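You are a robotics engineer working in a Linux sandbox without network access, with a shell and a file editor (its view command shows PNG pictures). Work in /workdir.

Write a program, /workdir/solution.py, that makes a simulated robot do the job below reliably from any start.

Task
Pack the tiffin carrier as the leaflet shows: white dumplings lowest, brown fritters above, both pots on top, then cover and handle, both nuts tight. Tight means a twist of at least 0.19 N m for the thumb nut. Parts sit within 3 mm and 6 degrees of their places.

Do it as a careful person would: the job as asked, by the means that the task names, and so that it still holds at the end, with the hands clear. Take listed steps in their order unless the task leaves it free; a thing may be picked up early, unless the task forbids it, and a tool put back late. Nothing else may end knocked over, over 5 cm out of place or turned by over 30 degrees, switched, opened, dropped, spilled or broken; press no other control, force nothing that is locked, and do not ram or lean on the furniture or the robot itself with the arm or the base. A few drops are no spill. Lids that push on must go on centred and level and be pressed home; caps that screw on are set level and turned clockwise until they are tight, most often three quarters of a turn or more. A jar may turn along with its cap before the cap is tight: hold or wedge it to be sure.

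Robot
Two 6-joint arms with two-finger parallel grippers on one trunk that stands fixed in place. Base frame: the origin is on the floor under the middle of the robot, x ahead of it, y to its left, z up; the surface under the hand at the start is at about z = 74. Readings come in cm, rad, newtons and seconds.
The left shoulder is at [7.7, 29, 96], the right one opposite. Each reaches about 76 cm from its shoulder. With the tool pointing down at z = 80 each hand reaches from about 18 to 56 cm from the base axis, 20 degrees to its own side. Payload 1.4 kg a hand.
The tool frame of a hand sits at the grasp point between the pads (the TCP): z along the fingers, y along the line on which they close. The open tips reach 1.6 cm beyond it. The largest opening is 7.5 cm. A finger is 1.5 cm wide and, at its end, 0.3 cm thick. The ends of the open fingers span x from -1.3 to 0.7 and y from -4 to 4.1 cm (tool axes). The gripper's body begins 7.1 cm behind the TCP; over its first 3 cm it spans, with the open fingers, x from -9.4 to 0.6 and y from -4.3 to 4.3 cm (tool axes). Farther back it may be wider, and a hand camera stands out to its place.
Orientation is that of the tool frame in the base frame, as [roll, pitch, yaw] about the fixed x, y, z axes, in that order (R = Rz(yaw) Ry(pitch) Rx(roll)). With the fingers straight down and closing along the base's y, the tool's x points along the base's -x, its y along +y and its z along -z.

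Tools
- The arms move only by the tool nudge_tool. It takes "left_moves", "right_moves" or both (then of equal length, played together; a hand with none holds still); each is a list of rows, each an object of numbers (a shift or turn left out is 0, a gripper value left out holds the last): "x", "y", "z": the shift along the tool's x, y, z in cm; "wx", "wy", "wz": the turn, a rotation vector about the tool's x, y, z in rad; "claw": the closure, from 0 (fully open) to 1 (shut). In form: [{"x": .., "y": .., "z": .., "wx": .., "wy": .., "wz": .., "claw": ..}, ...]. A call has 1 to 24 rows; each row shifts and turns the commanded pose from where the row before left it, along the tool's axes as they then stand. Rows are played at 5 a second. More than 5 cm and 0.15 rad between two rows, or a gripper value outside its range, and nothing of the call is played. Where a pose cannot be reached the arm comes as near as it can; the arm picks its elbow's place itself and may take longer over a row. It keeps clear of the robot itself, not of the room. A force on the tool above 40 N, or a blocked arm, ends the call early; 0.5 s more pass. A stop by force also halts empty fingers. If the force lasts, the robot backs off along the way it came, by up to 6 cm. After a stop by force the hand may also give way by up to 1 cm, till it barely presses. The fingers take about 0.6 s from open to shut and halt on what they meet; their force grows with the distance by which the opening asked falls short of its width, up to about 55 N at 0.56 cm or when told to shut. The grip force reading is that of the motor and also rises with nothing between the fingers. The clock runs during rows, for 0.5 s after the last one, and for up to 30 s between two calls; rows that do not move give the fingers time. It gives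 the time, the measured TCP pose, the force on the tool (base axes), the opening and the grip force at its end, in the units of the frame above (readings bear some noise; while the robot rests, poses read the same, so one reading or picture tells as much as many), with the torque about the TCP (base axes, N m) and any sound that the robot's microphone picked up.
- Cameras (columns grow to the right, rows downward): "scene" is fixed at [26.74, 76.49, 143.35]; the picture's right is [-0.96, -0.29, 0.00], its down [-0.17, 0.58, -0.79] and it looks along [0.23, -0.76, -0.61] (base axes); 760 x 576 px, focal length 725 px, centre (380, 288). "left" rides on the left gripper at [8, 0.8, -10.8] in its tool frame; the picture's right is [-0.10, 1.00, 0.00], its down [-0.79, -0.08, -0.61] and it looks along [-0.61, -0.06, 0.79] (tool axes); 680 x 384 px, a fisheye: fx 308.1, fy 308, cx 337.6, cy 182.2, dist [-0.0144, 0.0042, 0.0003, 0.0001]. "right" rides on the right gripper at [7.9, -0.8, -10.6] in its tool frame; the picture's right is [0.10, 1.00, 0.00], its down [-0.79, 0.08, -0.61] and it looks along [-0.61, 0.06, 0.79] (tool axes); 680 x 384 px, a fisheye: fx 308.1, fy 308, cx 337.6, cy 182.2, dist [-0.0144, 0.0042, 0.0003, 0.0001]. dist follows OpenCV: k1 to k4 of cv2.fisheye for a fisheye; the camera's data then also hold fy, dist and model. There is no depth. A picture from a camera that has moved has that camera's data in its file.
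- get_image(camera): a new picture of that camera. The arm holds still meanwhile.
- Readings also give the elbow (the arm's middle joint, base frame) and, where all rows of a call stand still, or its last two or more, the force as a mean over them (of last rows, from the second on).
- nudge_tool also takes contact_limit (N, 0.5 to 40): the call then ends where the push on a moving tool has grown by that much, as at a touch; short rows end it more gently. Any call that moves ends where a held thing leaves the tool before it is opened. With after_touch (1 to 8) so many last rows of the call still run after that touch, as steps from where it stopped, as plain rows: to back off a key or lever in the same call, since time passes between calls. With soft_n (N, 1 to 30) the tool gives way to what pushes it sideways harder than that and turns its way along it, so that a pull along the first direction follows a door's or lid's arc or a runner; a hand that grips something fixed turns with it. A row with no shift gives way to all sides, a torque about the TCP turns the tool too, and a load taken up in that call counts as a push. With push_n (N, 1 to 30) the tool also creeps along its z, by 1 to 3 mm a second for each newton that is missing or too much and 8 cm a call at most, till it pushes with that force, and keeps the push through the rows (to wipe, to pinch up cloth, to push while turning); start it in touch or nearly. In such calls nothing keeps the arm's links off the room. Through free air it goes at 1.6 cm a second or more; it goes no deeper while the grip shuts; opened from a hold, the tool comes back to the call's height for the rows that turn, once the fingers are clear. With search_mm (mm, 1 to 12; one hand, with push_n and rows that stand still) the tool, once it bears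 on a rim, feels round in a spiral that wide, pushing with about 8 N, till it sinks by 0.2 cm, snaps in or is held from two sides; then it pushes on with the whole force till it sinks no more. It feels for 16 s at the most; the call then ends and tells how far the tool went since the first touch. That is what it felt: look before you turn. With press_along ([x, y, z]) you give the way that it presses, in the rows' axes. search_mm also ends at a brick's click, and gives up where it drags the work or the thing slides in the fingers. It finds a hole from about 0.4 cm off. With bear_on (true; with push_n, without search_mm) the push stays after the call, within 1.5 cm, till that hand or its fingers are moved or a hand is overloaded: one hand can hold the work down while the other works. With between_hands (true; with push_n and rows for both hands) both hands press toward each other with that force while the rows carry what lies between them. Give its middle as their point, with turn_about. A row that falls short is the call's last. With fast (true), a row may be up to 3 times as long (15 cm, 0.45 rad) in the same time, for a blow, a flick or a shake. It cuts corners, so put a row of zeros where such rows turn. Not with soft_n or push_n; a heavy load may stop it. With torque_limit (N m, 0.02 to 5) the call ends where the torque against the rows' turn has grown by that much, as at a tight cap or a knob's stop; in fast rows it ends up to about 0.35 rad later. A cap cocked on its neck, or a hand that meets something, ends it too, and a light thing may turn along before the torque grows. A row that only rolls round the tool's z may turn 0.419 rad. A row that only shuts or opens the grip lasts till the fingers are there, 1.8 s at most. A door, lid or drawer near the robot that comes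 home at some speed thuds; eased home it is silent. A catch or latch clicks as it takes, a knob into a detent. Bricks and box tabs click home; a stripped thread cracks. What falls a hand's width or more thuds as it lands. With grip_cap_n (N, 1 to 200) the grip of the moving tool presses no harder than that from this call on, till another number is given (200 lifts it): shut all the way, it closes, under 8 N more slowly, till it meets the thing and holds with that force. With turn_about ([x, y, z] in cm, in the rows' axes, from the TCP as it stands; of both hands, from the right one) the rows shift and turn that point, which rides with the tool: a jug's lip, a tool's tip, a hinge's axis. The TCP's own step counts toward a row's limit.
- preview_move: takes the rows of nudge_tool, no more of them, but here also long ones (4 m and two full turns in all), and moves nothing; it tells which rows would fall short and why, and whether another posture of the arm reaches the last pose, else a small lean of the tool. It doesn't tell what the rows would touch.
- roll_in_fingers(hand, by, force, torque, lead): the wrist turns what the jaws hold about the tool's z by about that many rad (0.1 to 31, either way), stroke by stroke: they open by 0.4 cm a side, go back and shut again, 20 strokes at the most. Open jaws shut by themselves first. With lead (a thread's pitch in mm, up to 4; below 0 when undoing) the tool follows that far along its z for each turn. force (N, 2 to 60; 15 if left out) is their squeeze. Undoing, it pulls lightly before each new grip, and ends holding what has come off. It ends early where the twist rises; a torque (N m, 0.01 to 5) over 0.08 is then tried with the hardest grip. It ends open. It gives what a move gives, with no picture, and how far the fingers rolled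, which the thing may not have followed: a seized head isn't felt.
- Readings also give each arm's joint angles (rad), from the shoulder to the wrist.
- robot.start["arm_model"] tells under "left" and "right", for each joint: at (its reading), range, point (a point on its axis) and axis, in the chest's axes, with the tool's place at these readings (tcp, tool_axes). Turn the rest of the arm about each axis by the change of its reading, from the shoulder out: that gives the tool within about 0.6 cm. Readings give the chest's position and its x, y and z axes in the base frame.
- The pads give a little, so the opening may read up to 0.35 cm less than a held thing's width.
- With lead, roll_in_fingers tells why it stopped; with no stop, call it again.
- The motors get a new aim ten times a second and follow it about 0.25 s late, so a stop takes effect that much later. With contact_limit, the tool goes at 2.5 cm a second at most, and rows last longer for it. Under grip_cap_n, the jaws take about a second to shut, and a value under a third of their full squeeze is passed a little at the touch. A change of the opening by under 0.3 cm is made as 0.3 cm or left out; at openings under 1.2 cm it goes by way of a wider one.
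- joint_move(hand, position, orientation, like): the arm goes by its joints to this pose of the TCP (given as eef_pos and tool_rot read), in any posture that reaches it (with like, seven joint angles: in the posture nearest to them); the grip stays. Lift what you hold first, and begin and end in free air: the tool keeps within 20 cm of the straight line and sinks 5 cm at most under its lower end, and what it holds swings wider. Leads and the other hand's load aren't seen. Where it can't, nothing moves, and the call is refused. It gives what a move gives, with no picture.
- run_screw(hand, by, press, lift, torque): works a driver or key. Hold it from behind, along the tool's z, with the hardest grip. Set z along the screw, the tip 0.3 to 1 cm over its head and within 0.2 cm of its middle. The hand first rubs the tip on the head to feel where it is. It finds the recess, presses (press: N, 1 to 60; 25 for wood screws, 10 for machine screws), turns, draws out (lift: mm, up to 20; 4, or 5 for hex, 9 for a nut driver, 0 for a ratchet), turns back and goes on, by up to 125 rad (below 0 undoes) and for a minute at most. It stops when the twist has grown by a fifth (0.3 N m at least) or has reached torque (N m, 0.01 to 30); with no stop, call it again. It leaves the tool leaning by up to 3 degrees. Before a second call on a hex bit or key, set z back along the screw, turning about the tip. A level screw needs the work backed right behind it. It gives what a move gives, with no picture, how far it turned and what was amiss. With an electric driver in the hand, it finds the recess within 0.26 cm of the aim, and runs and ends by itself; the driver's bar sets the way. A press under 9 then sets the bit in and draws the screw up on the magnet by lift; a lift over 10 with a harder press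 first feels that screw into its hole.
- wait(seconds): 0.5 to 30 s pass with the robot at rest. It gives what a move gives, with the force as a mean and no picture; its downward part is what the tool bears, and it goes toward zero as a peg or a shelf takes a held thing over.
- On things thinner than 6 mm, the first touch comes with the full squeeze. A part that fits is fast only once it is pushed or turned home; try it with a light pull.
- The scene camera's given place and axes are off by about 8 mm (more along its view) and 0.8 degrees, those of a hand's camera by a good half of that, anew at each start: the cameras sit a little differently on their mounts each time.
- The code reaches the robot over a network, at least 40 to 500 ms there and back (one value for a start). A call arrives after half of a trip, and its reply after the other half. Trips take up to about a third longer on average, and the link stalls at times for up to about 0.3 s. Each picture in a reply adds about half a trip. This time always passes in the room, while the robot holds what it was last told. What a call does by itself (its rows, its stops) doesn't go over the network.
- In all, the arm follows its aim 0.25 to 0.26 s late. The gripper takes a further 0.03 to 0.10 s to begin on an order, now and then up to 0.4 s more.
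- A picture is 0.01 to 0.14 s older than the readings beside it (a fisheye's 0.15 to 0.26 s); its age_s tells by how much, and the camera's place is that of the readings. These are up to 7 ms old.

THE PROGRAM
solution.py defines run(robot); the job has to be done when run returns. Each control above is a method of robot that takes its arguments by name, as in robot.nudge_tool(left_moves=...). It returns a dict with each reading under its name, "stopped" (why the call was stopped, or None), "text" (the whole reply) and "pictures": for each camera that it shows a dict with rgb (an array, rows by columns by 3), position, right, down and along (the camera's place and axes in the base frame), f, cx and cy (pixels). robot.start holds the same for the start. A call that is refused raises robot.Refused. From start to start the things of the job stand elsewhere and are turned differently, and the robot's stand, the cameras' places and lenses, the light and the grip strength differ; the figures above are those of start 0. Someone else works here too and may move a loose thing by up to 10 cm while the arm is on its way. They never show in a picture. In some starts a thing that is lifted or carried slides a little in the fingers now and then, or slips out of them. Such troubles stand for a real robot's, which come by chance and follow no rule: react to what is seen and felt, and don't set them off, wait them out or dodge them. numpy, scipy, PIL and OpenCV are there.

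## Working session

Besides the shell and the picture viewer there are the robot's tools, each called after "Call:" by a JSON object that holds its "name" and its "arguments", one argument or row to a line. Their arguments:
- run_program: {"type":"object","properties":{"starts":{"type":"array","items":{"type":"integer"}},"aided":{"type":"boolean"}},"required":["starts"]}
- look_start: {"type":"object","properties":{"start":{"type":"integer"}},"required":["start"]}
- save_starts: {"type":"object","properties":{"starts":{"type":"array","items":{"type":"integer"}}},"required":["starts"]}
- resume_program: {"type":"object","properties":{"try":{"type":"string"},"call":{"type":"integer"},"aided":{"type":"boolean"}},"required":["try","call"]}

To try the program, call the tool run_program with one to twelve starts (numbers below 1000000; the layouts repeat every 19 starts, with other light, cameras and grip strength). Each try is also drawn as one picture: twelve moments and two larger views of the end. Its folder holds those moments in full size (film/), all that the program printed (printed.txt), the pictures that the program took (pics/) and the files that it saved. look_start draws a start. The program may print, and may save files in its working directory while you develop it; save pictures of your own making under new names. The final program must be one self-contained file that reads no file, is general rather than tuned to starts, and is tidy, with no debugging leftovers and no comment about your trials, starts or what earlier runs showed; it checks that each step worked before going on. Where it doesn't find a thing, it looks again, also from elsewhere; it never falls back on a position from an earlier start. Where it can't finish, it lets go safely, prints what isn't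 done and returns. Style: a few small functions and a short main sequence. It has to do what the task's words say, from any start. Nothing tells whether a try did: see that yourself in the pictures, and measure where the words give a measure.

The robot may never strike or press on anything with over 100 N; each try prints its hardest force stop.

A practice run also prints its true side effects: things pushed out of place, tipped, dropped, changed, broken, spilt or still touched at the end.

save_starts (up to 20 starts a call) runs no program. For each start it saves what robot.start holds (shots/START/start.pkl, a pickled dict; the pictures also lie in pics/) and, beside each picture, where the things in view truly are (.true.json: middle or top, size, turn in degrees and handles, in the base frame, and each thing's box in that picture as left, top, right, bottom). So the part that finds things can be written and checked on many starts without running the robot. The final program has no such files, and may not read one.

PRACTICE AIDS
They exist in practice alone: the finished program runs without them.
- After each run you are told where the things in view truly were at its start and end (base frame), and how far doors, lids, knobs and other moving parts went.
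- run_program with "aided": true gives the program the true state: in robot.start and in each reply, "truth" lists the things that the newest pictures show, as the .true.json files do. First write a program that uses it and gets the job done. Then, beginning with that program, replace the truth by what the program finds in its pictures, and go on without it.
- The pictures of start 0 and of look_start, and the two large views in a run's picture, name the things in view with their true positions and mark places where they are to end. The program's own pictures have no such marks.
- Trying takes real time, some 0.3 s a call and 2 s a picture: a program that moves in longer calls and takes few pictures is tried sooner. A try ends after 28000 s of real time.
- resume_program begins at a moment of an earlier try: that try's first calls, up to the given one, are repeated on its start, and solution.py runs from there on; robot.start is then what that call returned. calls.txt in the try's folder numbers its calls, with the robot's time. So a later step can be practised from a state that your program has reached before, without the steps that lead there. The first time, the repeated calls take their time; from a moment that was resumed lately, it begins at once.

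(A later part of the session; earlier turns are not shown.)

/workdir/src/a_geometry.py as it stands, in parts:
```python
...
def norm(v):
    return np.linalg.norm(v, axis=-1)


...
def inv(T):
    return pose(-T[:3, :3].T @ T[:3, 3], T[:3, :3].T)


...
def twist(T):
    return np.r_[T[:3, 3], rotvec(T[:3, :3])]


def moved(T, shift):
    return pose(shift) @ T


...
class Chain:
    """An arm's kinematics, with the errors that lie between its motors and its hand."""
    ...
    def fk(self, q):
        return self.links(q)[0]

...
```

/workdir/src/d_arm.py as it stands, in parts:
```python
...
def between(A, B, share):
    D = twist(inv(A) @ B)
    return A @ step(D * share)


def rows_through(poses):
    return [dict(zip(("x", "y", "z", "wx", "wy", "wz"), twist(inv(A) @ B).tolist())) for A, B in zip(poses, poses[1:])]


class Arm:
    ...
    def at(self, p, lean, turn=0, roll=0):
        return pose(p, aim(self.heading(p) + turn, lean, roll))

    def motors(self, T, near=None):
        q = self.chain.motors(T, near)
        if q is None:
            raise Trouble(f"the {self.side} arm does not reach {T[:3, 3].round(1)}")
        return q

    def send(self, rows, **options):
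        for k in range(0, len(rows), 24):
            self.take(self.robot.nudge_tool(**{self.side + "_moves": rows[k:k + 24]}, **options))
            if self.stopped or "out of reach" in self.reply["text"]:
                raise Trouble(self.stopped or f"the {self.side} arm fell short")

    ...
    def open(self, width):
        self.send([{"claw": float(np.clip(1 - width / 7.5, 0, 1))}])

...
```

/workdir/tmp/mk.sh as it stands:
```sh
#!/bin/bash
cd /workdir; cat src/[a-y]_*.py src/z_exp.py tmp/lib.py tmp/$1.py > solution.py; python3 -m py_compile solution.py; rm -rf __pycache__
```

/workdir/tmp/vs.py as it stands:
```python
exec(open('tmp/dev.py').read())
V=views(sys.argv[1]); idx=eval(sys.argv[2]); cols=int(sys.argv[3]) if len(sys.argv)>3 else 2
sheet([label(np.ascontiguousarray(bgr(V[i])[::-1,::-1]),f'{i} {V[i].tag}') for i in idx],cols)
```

```bash
cd /workdir && cat runs/017_start0/out.txt | grep -v '^   holes \[' | cut -c1-220
```

```text
snap 0 call 2 main left [52.15 29.47 92.27] w 7.49 []
snap 1 call 4 main left [55.15 20.47 91.82] w 7.49 []
   refit four-well tier [69.87 28.47 75.03] by [ 0.07 -0.36 -0.07 -7.14 -6.52 -0.4 ] 0.83
meet 1.1591880307274316 [6.65 2.01 3.89] [-5.95  3.52  4.07] [40. -4. 83.] 170.0 56.0 44.0 0.1609046459197998
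snap 2 call 7 pick left [66.66 22.2  85.1 ] w 2.62 [('four-well', [70.2, 28.3, 77.4], -128.0, 10)]
   refit four-well tier [70.02 28.48 75.15] by [-0.08  0.09  0.14  0.04  0.32  0.25] 0.92
   width 0.42
snap 3 call 15 check_hold left [68.04 22.04 82.81] w 0.42 [('four-well', [69.6, 28.4, 80.7], -123.0, 8)]
   refit four-well tier [69.31 28.45 78.42] by [ 0.34 -0.42 -0.14  1.87  0.68  3.6 ] 0.7
   width 0.42
snap 4 call 17 check_hold left [33.43 -5.04 87.41] w 0.42 [('four-well', [40.0, -4.0, 85.5], 172.0, 1)]
   refit four-well tier [40.1  -3.97 83.33] by [ 0.01 -0.02 -0.03 -0.14 -0.    3.03] 0.75
snap 5 call 20 pick right [44.91 -9.29 93.32] w 2.59 [('four-well', [40.0, -4.0, 85.5], 172.0, 1)]
   refit four-well tier [40.01 -3.88 83.2 ] by [ 0.1  -0.09 -0.13 -0.78 -0.07 -1.9 ] 0.82
   width 0.35
snap 6 call 30 check_hold right [45.45 -8.21 87.24] w 0.35 [('four-well', [40.0, -4.0, 85.5], 173.0, 1)]
   refit four-well tier [40.04 -3.98 83.12] by [ 0.02  0.25 -0.15  0.28  0.1   1.14] 0.96
   width 0.35
snap 7 call 33 check_hold right [ 52.87 -17.5   94.61] w 0.35 [('four-well', [55.4, -11.2, 92.8], 99.0, 1)]
   refit four-well tier [ 55.53 -11.19  90.45] by [ 0.   -0.01 -0.   -0.01  0.03  0.01] 0.9
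snap 8 call 36 align right [ 62.65 -16.59  92.75] w 0.35 [('tiffin ca', [65.3, -10.2, 82.5], -83.0, 0), ('four-well', [65.3, -10.3, 91.0], 97.0, 0)]
snap 9 call 37 align left [ 48.19  13.98 100.56] w 2.43 []
   refit four-well tier [ 65.34 -10.31  88.58] by [-0.    0.01 -0.    0.01 -0.01 -0.08] 0.89
   align: side off [ 0.   -0.11 -0.06] 0.66 carrier by [0.01 0.08 0.  ] 0.66
snap 10 call 48 align right [ 62.66 -16.4   90.89] w 0.35 [('tiffin ca', [65.3, -10.2, 82.5], -83.0, 0), ('four-well', [65.2, -10.1, 89.1], 98.0, 1)]
snap 11 call 49 align left [ 48.19  13.98 100.56] w 2.43 []
   refit four-well tier [ 65.33 -10.08  86.77] by [-0.   -0.01  0.01 -0.06  0.05  0.13] 0.91
   align: side off [-0.04 -0.08 -0.13] 0.56 carrier by [-0.01 -0.01 -0.  ] 0.61
   holes after [[0.15, 0.02, -0.88], [0.15, -0.09, -1.01]]
snap 12 call 58 lugged right [ 62.43 -16.56  85.54] w 1.44 [('tiffin ca', [65.3, -10.2, 82.5], -83.0, 0), ('four-well', [65.3, -10.3, 81.7], 97.0, 0), ('four-well', [65.1, -10.2, 77.1], -83.0, 0)]
snap 13 call 59 lugged left [ 48.19  13.98 100.56] w 2.43 []
KEPT s2.pkl at call 59
direct 0.9024713760717931 (np.int64(44), np.int64(5))
snap 14 call 62 pick right [ 65.11 -43.66  85.62] w 2.62 [('two-well ', [67.1, -50.5, 77.5], -131.0, 0)]
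   refit two-well tier [ 67.14 -50.47  75.09] by [-0.04  0.01 -0.11  0.02  0.29 -0.03] 0.91
   width 0.38
snap 15 call 73 check_hold right [ 66.55 -43.52  82.16] w 0.38 [('two-well ', [66.8, -50.5, 80.6], -134.0, 1)]
   refit two-well tier [ 66.84 -50.3   78.22] by [ 0.11 -0.24  0.17  0.51 -0.52 -2.14] 0.95
   width 0.38
snap 16 call 75 check_hold right [49.99 -7.39 95.2 ] w 0.38 [('two-well ', [55.4, -11.6, 93.6], -84.0, 1)]
   refit two-well tier [ 55.37 -11.5   91.22] by [ 0.01 -0.01  0.   -0.02  0.02  0.19] 0.96
snap 17 call 78 align right [59.94 -6.09 92.54] w 0.38 [('tiffin ca', [65.3, -10.2, 82.5], -83.0, 0), ('four-well', [65.3, -10.3, 81.7], 97.0, 0), ('two-well ', [65.3, -10.2, 91.0], -84.0, 0)]
snap 18 call 79 align left [ 48.19  13.98 100.56] w 2.43 []
   refit two-well tier [ 65.28 -10.26  88.57] by [-0.01  0.01  0.    0.03 -0.    0.  ] 0.95
   align: side off [-0.07 -0.11 -0.09] 0.46 carrier by [-0.15 -0.01 -0.  ] 0.27
snap 19 call 90 align right [59.9  -6.01 91.23] w 0.38 [('tiffin ca', [65.3, -10.2, 82.5], -83.0, 0), ('four-well', [65.3, -10.3, 81.7], 97.0, 0), ('two-well ', [65.3, -10.2, 89.7], -84.0, 1)]
snap 20 call 91 align left [ 48.19  13.98 100.56] w 2.43 []
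   refit two-well tier [ 65.31 -10.15  87.34] by [ 0.01  0.03  0.06  0.41 -0.24  0.  ] 0.95
   align: side off [-0.12 -0.14 -0.07] 0.55 carrier by [-0.08  0.13 -0.  ] 0.27
   holes after [[0.07, 0.28, -0.36], [0.07, 0.16, -0.4]]
snap 21 call 100 lugged right [59.11 -6.64 87.17] w 1.41 [('tiffin ca', [65.2, -10.0, 82.5], -85.0, 0), ('four-well', [65.1, -10.1, 81.7], 96.0, 0), ('four-well', [65.0, -10.0, 77.1], -85.0, 0), ('two-well ', [65.0, -10.
snap 22 call 101 lugged left [ 48.19  13.98 100.56] w 2.43 []
KEPT s3.pkl at call 101
direct 1.141691732318891 (np.int64(55), np.int64(8))
snap 23 call 104 pick right [ 40.46 -45.94  83.41] w 4.51 [('carrier c', [42.8, -45.3, 76.4], 105.0, 0)]
   refit cover [ 42.84 -45.12  75.07] by [ 0.16 -0.08 -0.13 -0.48 -0.42 -0.26] 0.97
   width 2.02
snap 24 call 114 check_hold right [ 42.03 -45.18  81.56] w 2.02 [('carrier c', [42.5, -45.2, 79.8], 105.0, 1)]
   refit cover [ 42.59 -44.88  78.55] by [ 0.05  0.05 -0.1  -0.19 -0.55 -1.1 ] 0.74
   STOP 115 stopped in row 5 (right hand): the held thing left the tool; the commanded pose is now the measured one
    115 stopped in row 5 (right hand): the held thing left the tool; the commanded pose is now the measured one
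Traceback (most recent call last):
  File "solution.py", line 1073, in run
    try: main(*setup(robot,START))
         ~~~~^^^^^^^^^^^^^^^^^^^^^
  File "solution.py", line 1110, in main
    lugged(sc,free(sc,COVER),14.45); keep(sc,'s4.pkl')
    ~~~~~~^^^^^^^^^^^^^^^^^^^^^^^^^
  File "solution.py", line 1087, in lugged
    thread(sc,part,seat); R.look(); L.look()
    ~~~~~~^^^^^^^^^^^^^^
  File "solution.py", line 951, in thread
    travel(scene, arm, moved(hand(top + 2.5), 10 * front))
    ~~~~~~^^^^^^^^^^^^^^^^^^^^^^^^^^^^^^^^^^^^^^^^^^^^^^^^
  File "solution.py", line 841, in travel
    return arm.go(*stops, T, pace=3 if load else 4.5)
           ~~~~~~^^^^^^^^^^^^^^^^^^^^^^^^^^^^^^^^^^^^
  File "solution.py", line 598, in go
    self.play(self.sweep([self.motors(T) for T in stops], pace))
    ~~~~~~~~~^^^^^^^^^^^^^^^^^^^^^^^^^^^^^^^^^^^^^^^^^^^^^^^^^^^
  File "solution.py", line 582, in play
    self.send(rows_through(poses))
    ~~~~~~~~~^^^^^^^^^^^^^^^^^^^^^
  File "solution.py", line 579, in send
    raise Trouble(self.stopped or f"the {self.side} arm fell short")
<run_path>.Trouble: stopped in row 5 (right hand): the held thing left the tool; the commanded pose is now the measured one
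```

```bash
cd /workdir && sed 's/ F .* w / w /' runs/017_start0/trace.txt | sed -n '/^7[4-9] /,$p'; grep -A14 'snap 18' runs/017_start0/out.txt | grep holes;  python3 tmp/vs.py runs/017_start0 "[19,20,21,22,23,24]" 2
```

```text
74 go r 23 [49.92 -6.7  96.39] lag [-0.96 -0.28 -0.38] [-0.8  2.9 -0.6] w 0.38 55.3
76 line r 6 [57.98 -5.33 94.5 ] lag [-0.87  0.02 -0.41] [-0.2  2.2 -0.5] w 0.38 55.2
77 line r 2 [59.96 -5.59 93.77] lag [-0.86  0.02 -0.44] [-0.2  2.3 -0.7] w 0.38 54.7
80 line r 1 [59.92 -5.53 93.48] lag [-0.79  0.06 -0.29] [-0.4  2.4 -0.5] w 0.38 55.0
81 line r 1 [59.72 -5.59 93.08] lag [-0.88 -0.05 -0.54] [-0.8  3.  -0.4] w 0.38 54.8
82 line r 1 [59.96 -5.59 92.75] lag [-0.74 -0.17 -0.91] [-0.7  3.  -0.4] w 0.38 55.2
83 line r 1 [59.9  -5.55 92.83] lag [-0.68 -0.15 -1.11] [-0.6  2.8 -0.2] w 0.38 54.8
84 line r 1 [59.57 -5.46 92.91] lag [-0.94 -0.08 -1.22] [-1.1  3.2 -0.1] w 0.38 55.1
85 line r 1 [59.78 -5.47 93.07] lag [-0.93 -0.18 -1.04] [-0.9  3.4 -0.3] w 0.38 55.3
86 line r 1 [59.86 -5.47 92.87] lag [-0.92 -0.09 -0.95] [-0.8  3.2 -0.5] w 0.38 55.4
87 line r 1 [59.87 -5.47 92.68] lag [-0.86 -0.08 -0.79] [-0.6  2.9 -0.5] w 0.38 55.5
88 line r 1 [59.91 -5.56 92.49] lag [-0.8  -0.08 -0.51] [-0.6  2.5 -0.4] w 0.38 55.0
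89 line r 1 [59.91 -5.49 92.47] lag [-0.73 -0.01 -0.05] [-0.4  2.  -0.2] w 0.38 55.0
92 line r 2 [59.85 -5.3  91.29] lag [-0.64  0.08  0.49] [-0.3  1.   0.1] w 0.38 54.7
93 line r 2 [60.03 -5.32 91.12] lag [-0.25 -0.01  1.99] [ 1. -0.  0.] w 0.38 55.0
94 line r 2 [60.03 -5.03 90.99] lag [0.07 0.41 3.37] [ 2.3 -1.4  0. ] w 0.38 55.2
95 line r 1 [59.99 -5.06 90.87] lag [0.47 0.65 4.62] [ 3.4 -2.7 -0.1] w 0.38 54.8
96 line r 2 [59.91 -5.15 88.81] lag [0.87 0.87 4.49] [ 3.4 -3.1 -0.1] w 0.38 55.0
97 thread r 4 [59.87 -5.15 88.7 ] lag [2.03 1.29 5.98] [ 4.2 -6.8  0.2] w 0.38 54.2
98 let_go r 1 [59.55 -5.5  87.21] lag [1.71 0.94 4.49] [ 2.9 -5.7 -0.4] w 1.41 0.8
99 line r 3 [59.05 -6.04 88.19] lag [0.86 0.22 1.99] [ 1.  -3.1 -0.3] w 1.41 0.9
102 pick r 1 [58.56 -6.11 87.81] lag [0.37 0.15 1.61] [ 0.4 -1.6 -0.4] w 4.51 0.0
103 go r 16 [ 40.4  -46.93  84.27] lag [-0.25  0.29  0.62] [ 0.4  0.5 -0.1] w 4.51 0.0
105 line r 3 [ 42.1  -46.6   80.77] lag [-0.26  0.06  0.88] [-0.2  0.1 -0.4] w 4.51 0.1
106 line r 1 [ 42.11 -46.32  80.55] lag [-0.3  -0.05  0.93] [-0.3 -0.  -0.5] w 4.51 0.0
107 line r 1 [ 42.1  -46.09  79.27] lag [-0.33  0.08  0.8 ] [-0.   0.1 -0.4] w 4.51 0.1
108 line r 1 [ 42.11 -46.12  79.22] lag [-0.35  0.18  0.74] [ 0.3  0.2 -0.2] w 4.51 0.1
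109 line r 1 [ 42.19 -46.27  79.24] lag [-0.28  0.16  0.76] [ 0.2 -0.  -0.1] w 4.51 0.2
110 line r 1 [ 42.32 -46.21  79.06] lag [-0.07  0.23  0.92] [-0.1 -0.4 -0.1] w 4.51 0.1
111 pick r 1 [ 42.24 -46.27  79.  ] lag [-0.15  0.17  0.86] [ 0.1 -0.2 -0.2] w 2.02 55.4
112 main r 4 [ 42.24 -46.3   79.04] lag [-0.53  0.28  0.51] [ 0.4  0.7 -0.5] w 2.02 54.9
113 line r 3 [ 42.04 -46.01  82.5 ] lag [-0.78  0.53 -0.06] [ 0.8  1.6 -0.4] w 2.02 55.2
115 go r 19 [ 47.52 -41.8   85.59] lag [ -7.53 -30.77 -12.35] [-4.1  3.5  6.6] w 0.0 42.0
   holes [[0.03, 0.13, 0.86], [0.03, 0.1, 0.84]]
   holes [[-0.11, -0.07, 0.09], [-0.11, -0.06, 0.15]]
   holes [[0.02, 0.0, -0.04], [0.02, 0.09, -0.04]]
   holes [[-0.11, 0.07, -0.29], [-0.11, 0.05, -0.22]]
   holes [[-0.0, 0.13, -0.4], [-0.0, 0.08, -0.42]]
   holes [[-0.07, 0.16, -0.46], [-0.07, 0.1, -0.42]]
   holes after [[0.07, 0.28, -0.36], [0.07, 0.16, -0.4]]
   holes [[0.08, 0.24, -1.57], [0.08, 0.21, -1.57]]
```

View /workdir/tmp/sheet.png

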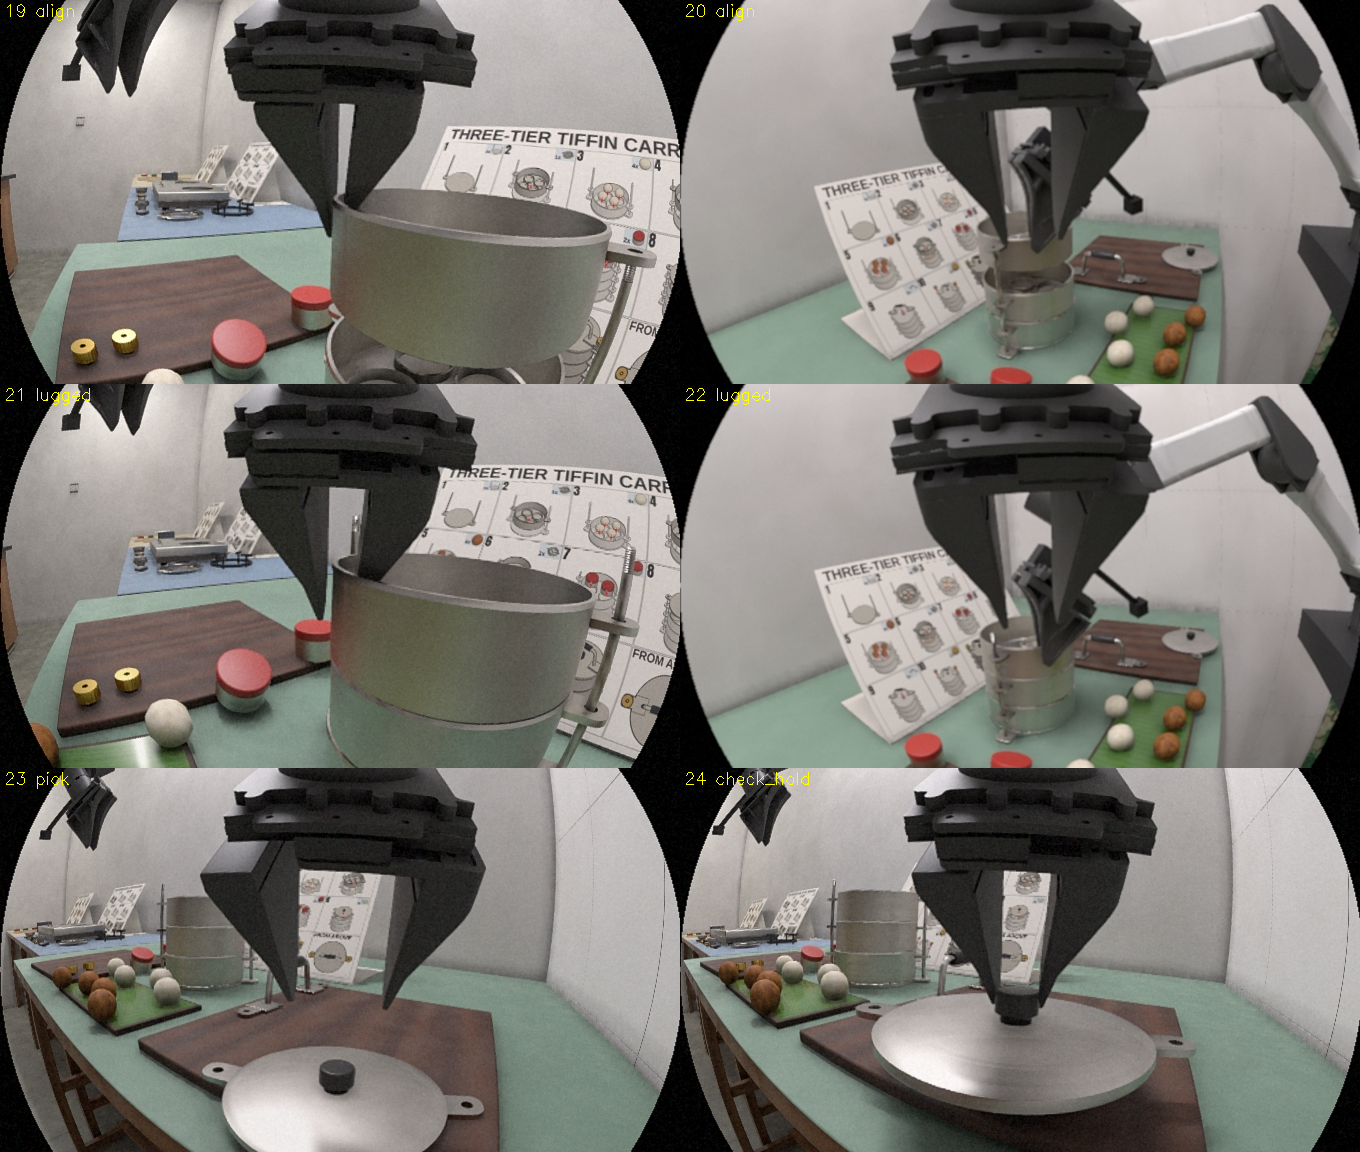

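```bash
cd /workdir && cat > tmp/x9.py <<'E'
def main(robot,L,R):
    rng=np.random.default_rng(0); D=[]
    for A in (R,L):
        c=A.chain; cmd=A.read.copy(); sg=1 if A is L else -1
        def to(q,n=None):
            nonlocal cmd
            T=c.fk(q); w=twist(inv(cmd)@T); n=int(max(norm(w[:3])/3,norm(w[3:])/.1))+1
            A.send(rows_through([between(cmd,T,k/n) for k in range(n+1)])); cmd=T; D.append((A.side,q.copy(),A.q.copy(),np.array(A.reply[A.side+'_joint angles'])[Chain.JOINTS]))
        for p,lean in (([60,sg*22,97],44),([40,sg*25,90],20)):
            q0=A.motors(A.at(p,lean)); to(q0); q=q0.copy()
            for i in range(36):
                s=[.2,.5,1.5][i%3]; q=q+np.radians(s)*rng.normal(size=6)-.2*(q-q0); to(q)
    pickle.dump(D,open('fr.pkl','wb'))
    # what does the command do after a move that falls short
    A=R; a=A.read.copy()
    try: A.send([{'z':4.}]*0+rows_through([moved(a,np.array([4.*k,0,0])) for k in range(14)]))
    except Trouble as e: print(e)
    print(A.read[:3,3],a[:3,3]); b=A.read.copy()
    try: A.send(rows_through([moved(b,np.array([-2.*k,0,0])) for k in range(3)]))
    except Trouble as e: print(e)
    print(A.read[:3,3])
E
tmp/mk.sh x9
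```

```text
(no output)
```

Call:
{"name": "run_program", "arguments": {
  "starts": [0]
}}

```text
start 0: the program ran to its end; ended at 142 s after 150 calls; force stops 0; side effects: none; picture: runs/018_start0/film.png
truly, at the start (base frame, cm): tiffin carrier middle [65.3, -10.2, 82.5], turned -83.0 degrees; four-well tier middle [70.2, 28.3, 77.4], turned -128.0 degrees; rice dumpling middle [50.7, 2.0, 76.4], turned 171.0 degrees; rice dumpling middle [48.7, -6.4, 76.4], turned -90.0 degrees; rice dumpling middle [51.7, -13.1, 76.4], turned 3.0 degrees; rice dumpling middle [48.7, -19.2, 76.4], turned -90.0 degrees; four-well tier middle [46.2, 24.5, 77.5], turned -86.0 degrees; unniyappam fritter middle [39.7, 1.5, 76.4], turned 55.0 degrees; unniyappam fritter middle [42.3, -6.4, 76.4], turned -90.0 degrees; unniyappam fritter middle [42.3, -12.8, 76.4], turned -90.0 degrees; unniyappam fritter middle [39.7, -18.2, 76.4], turned 85.0 degrees; two-well tier middle [67.1, -50.5, 77.5], turned -131.0 degrees; chutney pot middle [68.8, 9.4, 77.0], turned -74.0 degrees; chutney pot middle [58.3, 5.4, 76.5], turned -28.0 degrees; carrier cover middle [42.8, -45.3, 76.4], turned 105.0 degrees; carrying handle middle [60.1, -30.3, 78.0], turned 0.0 degrees
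truly, at the end (base frame, cm): tiffin carrier middle [65.3, -10.2, 82.5], turned -83.0 degrees; four-well tier middle [70.2, 28.3, 77.4], turned -128.0 degrees; rice dumpling middle [50.7, 2.0, 76.4], turned 171.0 degrees; rice dumpling middle [48.7, -6.4, 76.4], turned -90.0 degrees; rice dumpling middle [51.7, -13.1, 76.4], turned 3.0 degrees; rice dumpling middle [48.7, -19.2, 76.4], turned -90.0 degrees; four-well tier middle [46.2, 24.5, 77.5], turned -86.0 degrees; unniyappam fritter middle [39.7, 1.5, 76.4], turned 55.0 degrees; unniyappam fritter middle [42.3, -6.4, 76.4], turned -90.0 degrees; unniyappam fritter middle [42.3, -12.8, 76.4], turned -90.0 degrees; unniyappam fritter middle [39.7, -18.2, 76.4], turned 85.0 degrees; two-well tier middle [67.1, -50.5, 77.5], turned -131.0 degrees; chutney pot middle [68.8, 9.4, 77.0], turned -74.0 degrees; chutney pot middle [58.3, 5.4, 76.5], turned -28.0 degrees; carrier cover middle [42.8, -45.3, 76.4], turned 105.0 degrees; carrying handle middle [60.1, -30.3, 78.0], turned 0.0 degrees
```

```bash
cd /workdir && cat runs/018_start0/out.txt; cat > tmp/t21.py <<'E'
exec(open('tmp/dev.py').read())
D=pickle.load(open('runs/018_start0/fr.pkl','rb'))
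np.set_printoptions(precision=2,suppress=True,linewidth=200)
for k in range(4):
    d=D[37*k:37*k+37]; C=np.degrees([x[1] for x in d]); Q=np.degrees([x[2] for x in d]); E=(C-Q)[1:]; M=np.diff(Q,axis=0); dc=np.diff(C,axis=0)
    print(d[0][0],k)
    for j in range(6):
        up=M[:,j]>.15; dn=M[:,j]<-.15; st=~up&~dn
        print(' j',j,'up %.2f±%.2f'%(E[up,j].mean(),E[up,j].std()),'dn %.2f±%.2f'%(E[dn,j].mean(),E[dn,j].std()),'still n',st.sum(),'range %.2f %.2f'%(E[st,j].min(),E[st,j].max()),'move sd %.2f'%M[st,j].std())
    if k==0:
        for j in (1,3): print(np.c_[dc[:,j],M[:,j],E[:,j]][:24].T)
E
python3 tmp/t21.py
```

```text
    149 right hand out of reach, approached as far as the arm can: row 6 (row 6: the arm can't take that pose from this posture; short by 2.8 cm and 0.0 rad)
the right arm fell short
[ 61.92 -27.39  90.11] [ 39.97 -27.55  89.45]
[ 57.29 -27.62  89.46]
right 0
 j 0 up 0.16±0.08 dn -0.08±0.11 still n 6 range -0.20 0.01 move sd 0.08
 j 1 up 0.49±0.23 dn -0.37±0.17 still n 19 range -0.82 0.68 move sd 0.08
 j 2 up -0.06±0.32 dn -0.32±0.30 still n 8 range -1.02 0.29 move sd 0.10
 j 3 up 0.29±0.25 dn 0.07±0.25 still n 5 range 0.08 0.68 move sd 0.08
 j 4 up 0.05±0.21 dn -0.22±0.24 still n 13 range -0.36 0.23 move sd 0.08
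 j 5 up 0.19±0.21 dn -0.06±0.09 still n 8 range -0.07 0.30 move sd 0.05
[[-0.03  0.48 -0.42  0.2  -0.   -0.36 -0.    0.42  1.91 -0.36 -0.95  1.8  -0.66  0.6   0.42 -0.29 -0.84 -1.99  0.09 -0.38  1.34 -0.14  0.5   1.58]
 [-0.06  0.54  0.09  0.09  0.07 -0.02 -0.04  0.14  1.67 -0.04 -0.08  0.38 -0.06  0.33  0.43 -0.   -0.68 -1.87  0.13 -0.36  0.47  0.14  0.28  1.69]
 [ 0.68  0.62  0.11  0.22  0.16 -0.18 -0.14  0.13  0.38  0.06 -0.82  0.61  0.01  0.27  0.26 -0.03 -0.19 -0.31 -0.35 -0.37  0.5   0.22  0.44  0.32]]
[[ 0.02 -0.64 -0.98  0.59 -0.26  1.06  0.34 -0.19 -1.8   0.51  0.02 -3.04  0.61  0.43  2.61 -0.   -0.56 -1.67  0.61  0.83 -1.84  0.46  1.1   0.99]
 [-0.3  -1.06 -0.9   0.7  -0.25  0.56  0.54  0.09 -1.55  0.21  0.37 -3.38  0.24  0.93  2.25  0.49 -0.93 -1.3   0.58  0.11 -1.44  0.47  0.61  1.29]
 [-0.1   0.33  0.25  0.14  0.13  0.63  0.43  0.16 -0.09  0.2  -0.14  0.19  0.56  0.06  0.42 -0.08  0.29 -0.07 -0.04  0.68  0.28  0.27  0.75  0.45]]
right 1
 j 0 up 0.10±0.11 dn -0.13±0.11 still n 10 range -0.24 0.29 move sd 0.08
 j 1 up 0.26±0.24 dn -0.30±0.27 still n 17 range -0.43 0.61 move sd 0.06
 j 2 up -0.07±0.23 dn -0.37±0.21 still n 13 range -0.59 0.34 move sd 0.06
 j 3 up 0.36±0.21 dn -0.06±0.16 still n 11 range -0.49 0.42 move sd 0.08
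 j 4 up 0.03±0.15 dn -0.22±0.15 still n 8 range -0.20 0.36 move sd 0.08
 j 5 up 0.08±0.09 dn -0.16±0.07 still n 15 range -0.40 0.25 move sd 0.09
left 2
 j 0 up 0.17±0.13 dn -0.14±0.08 still n 14 range -0.10 0.17 move sd 0.11
 j 1 up 0.10±0.39 dn -0.52±0.24 still n 16 range -0.98 0.27 move sd 0.06
 j 2 up 0.03±0.34 dn 0.07±0.42 still n 8 range -0.08 0.53 move sd 0.06
 j 3 up -0.19±0.36 dn -0.07±0.31 still n 9 range -0.24 0.21 move sd 0.06
 j 4 up 0.18±0.16 dn -0.19±0.18 still n 13 range -0.27 0.23 move sd 0.07
 j 5 up 0.20±0.15 dn -0.10±0.18 still n 11 range -0.32 0.35 move sd 0.06
left 3
 j 0 up 0.04±0.12 dn -0.16±0.12 still n 12 range -0.44 0.13 move sd 0.08
 j 1 up 0.00±0.18 dn -0.46±0.21 still n 13 range -0.65 0.01 move sd 0.06
 j 2 up 0.35±0.23 dn 0.04±0.22 still n 12 range -0.22 0.62 move sd 0.08
 j 3 up -0.11±0.14 dn -0.39±0.20 still n 13 range -0.48 0.15 move sd 0.07
 j 4 up 0.07±0.15 dn -0.18±0.21 still n 9 range -0.35 0.14 move sd 0.09
 j 5 up 0.12±0.20 dn -0.12±0.09 still n 11 range -0.22 0.13 move sd 0.09
```

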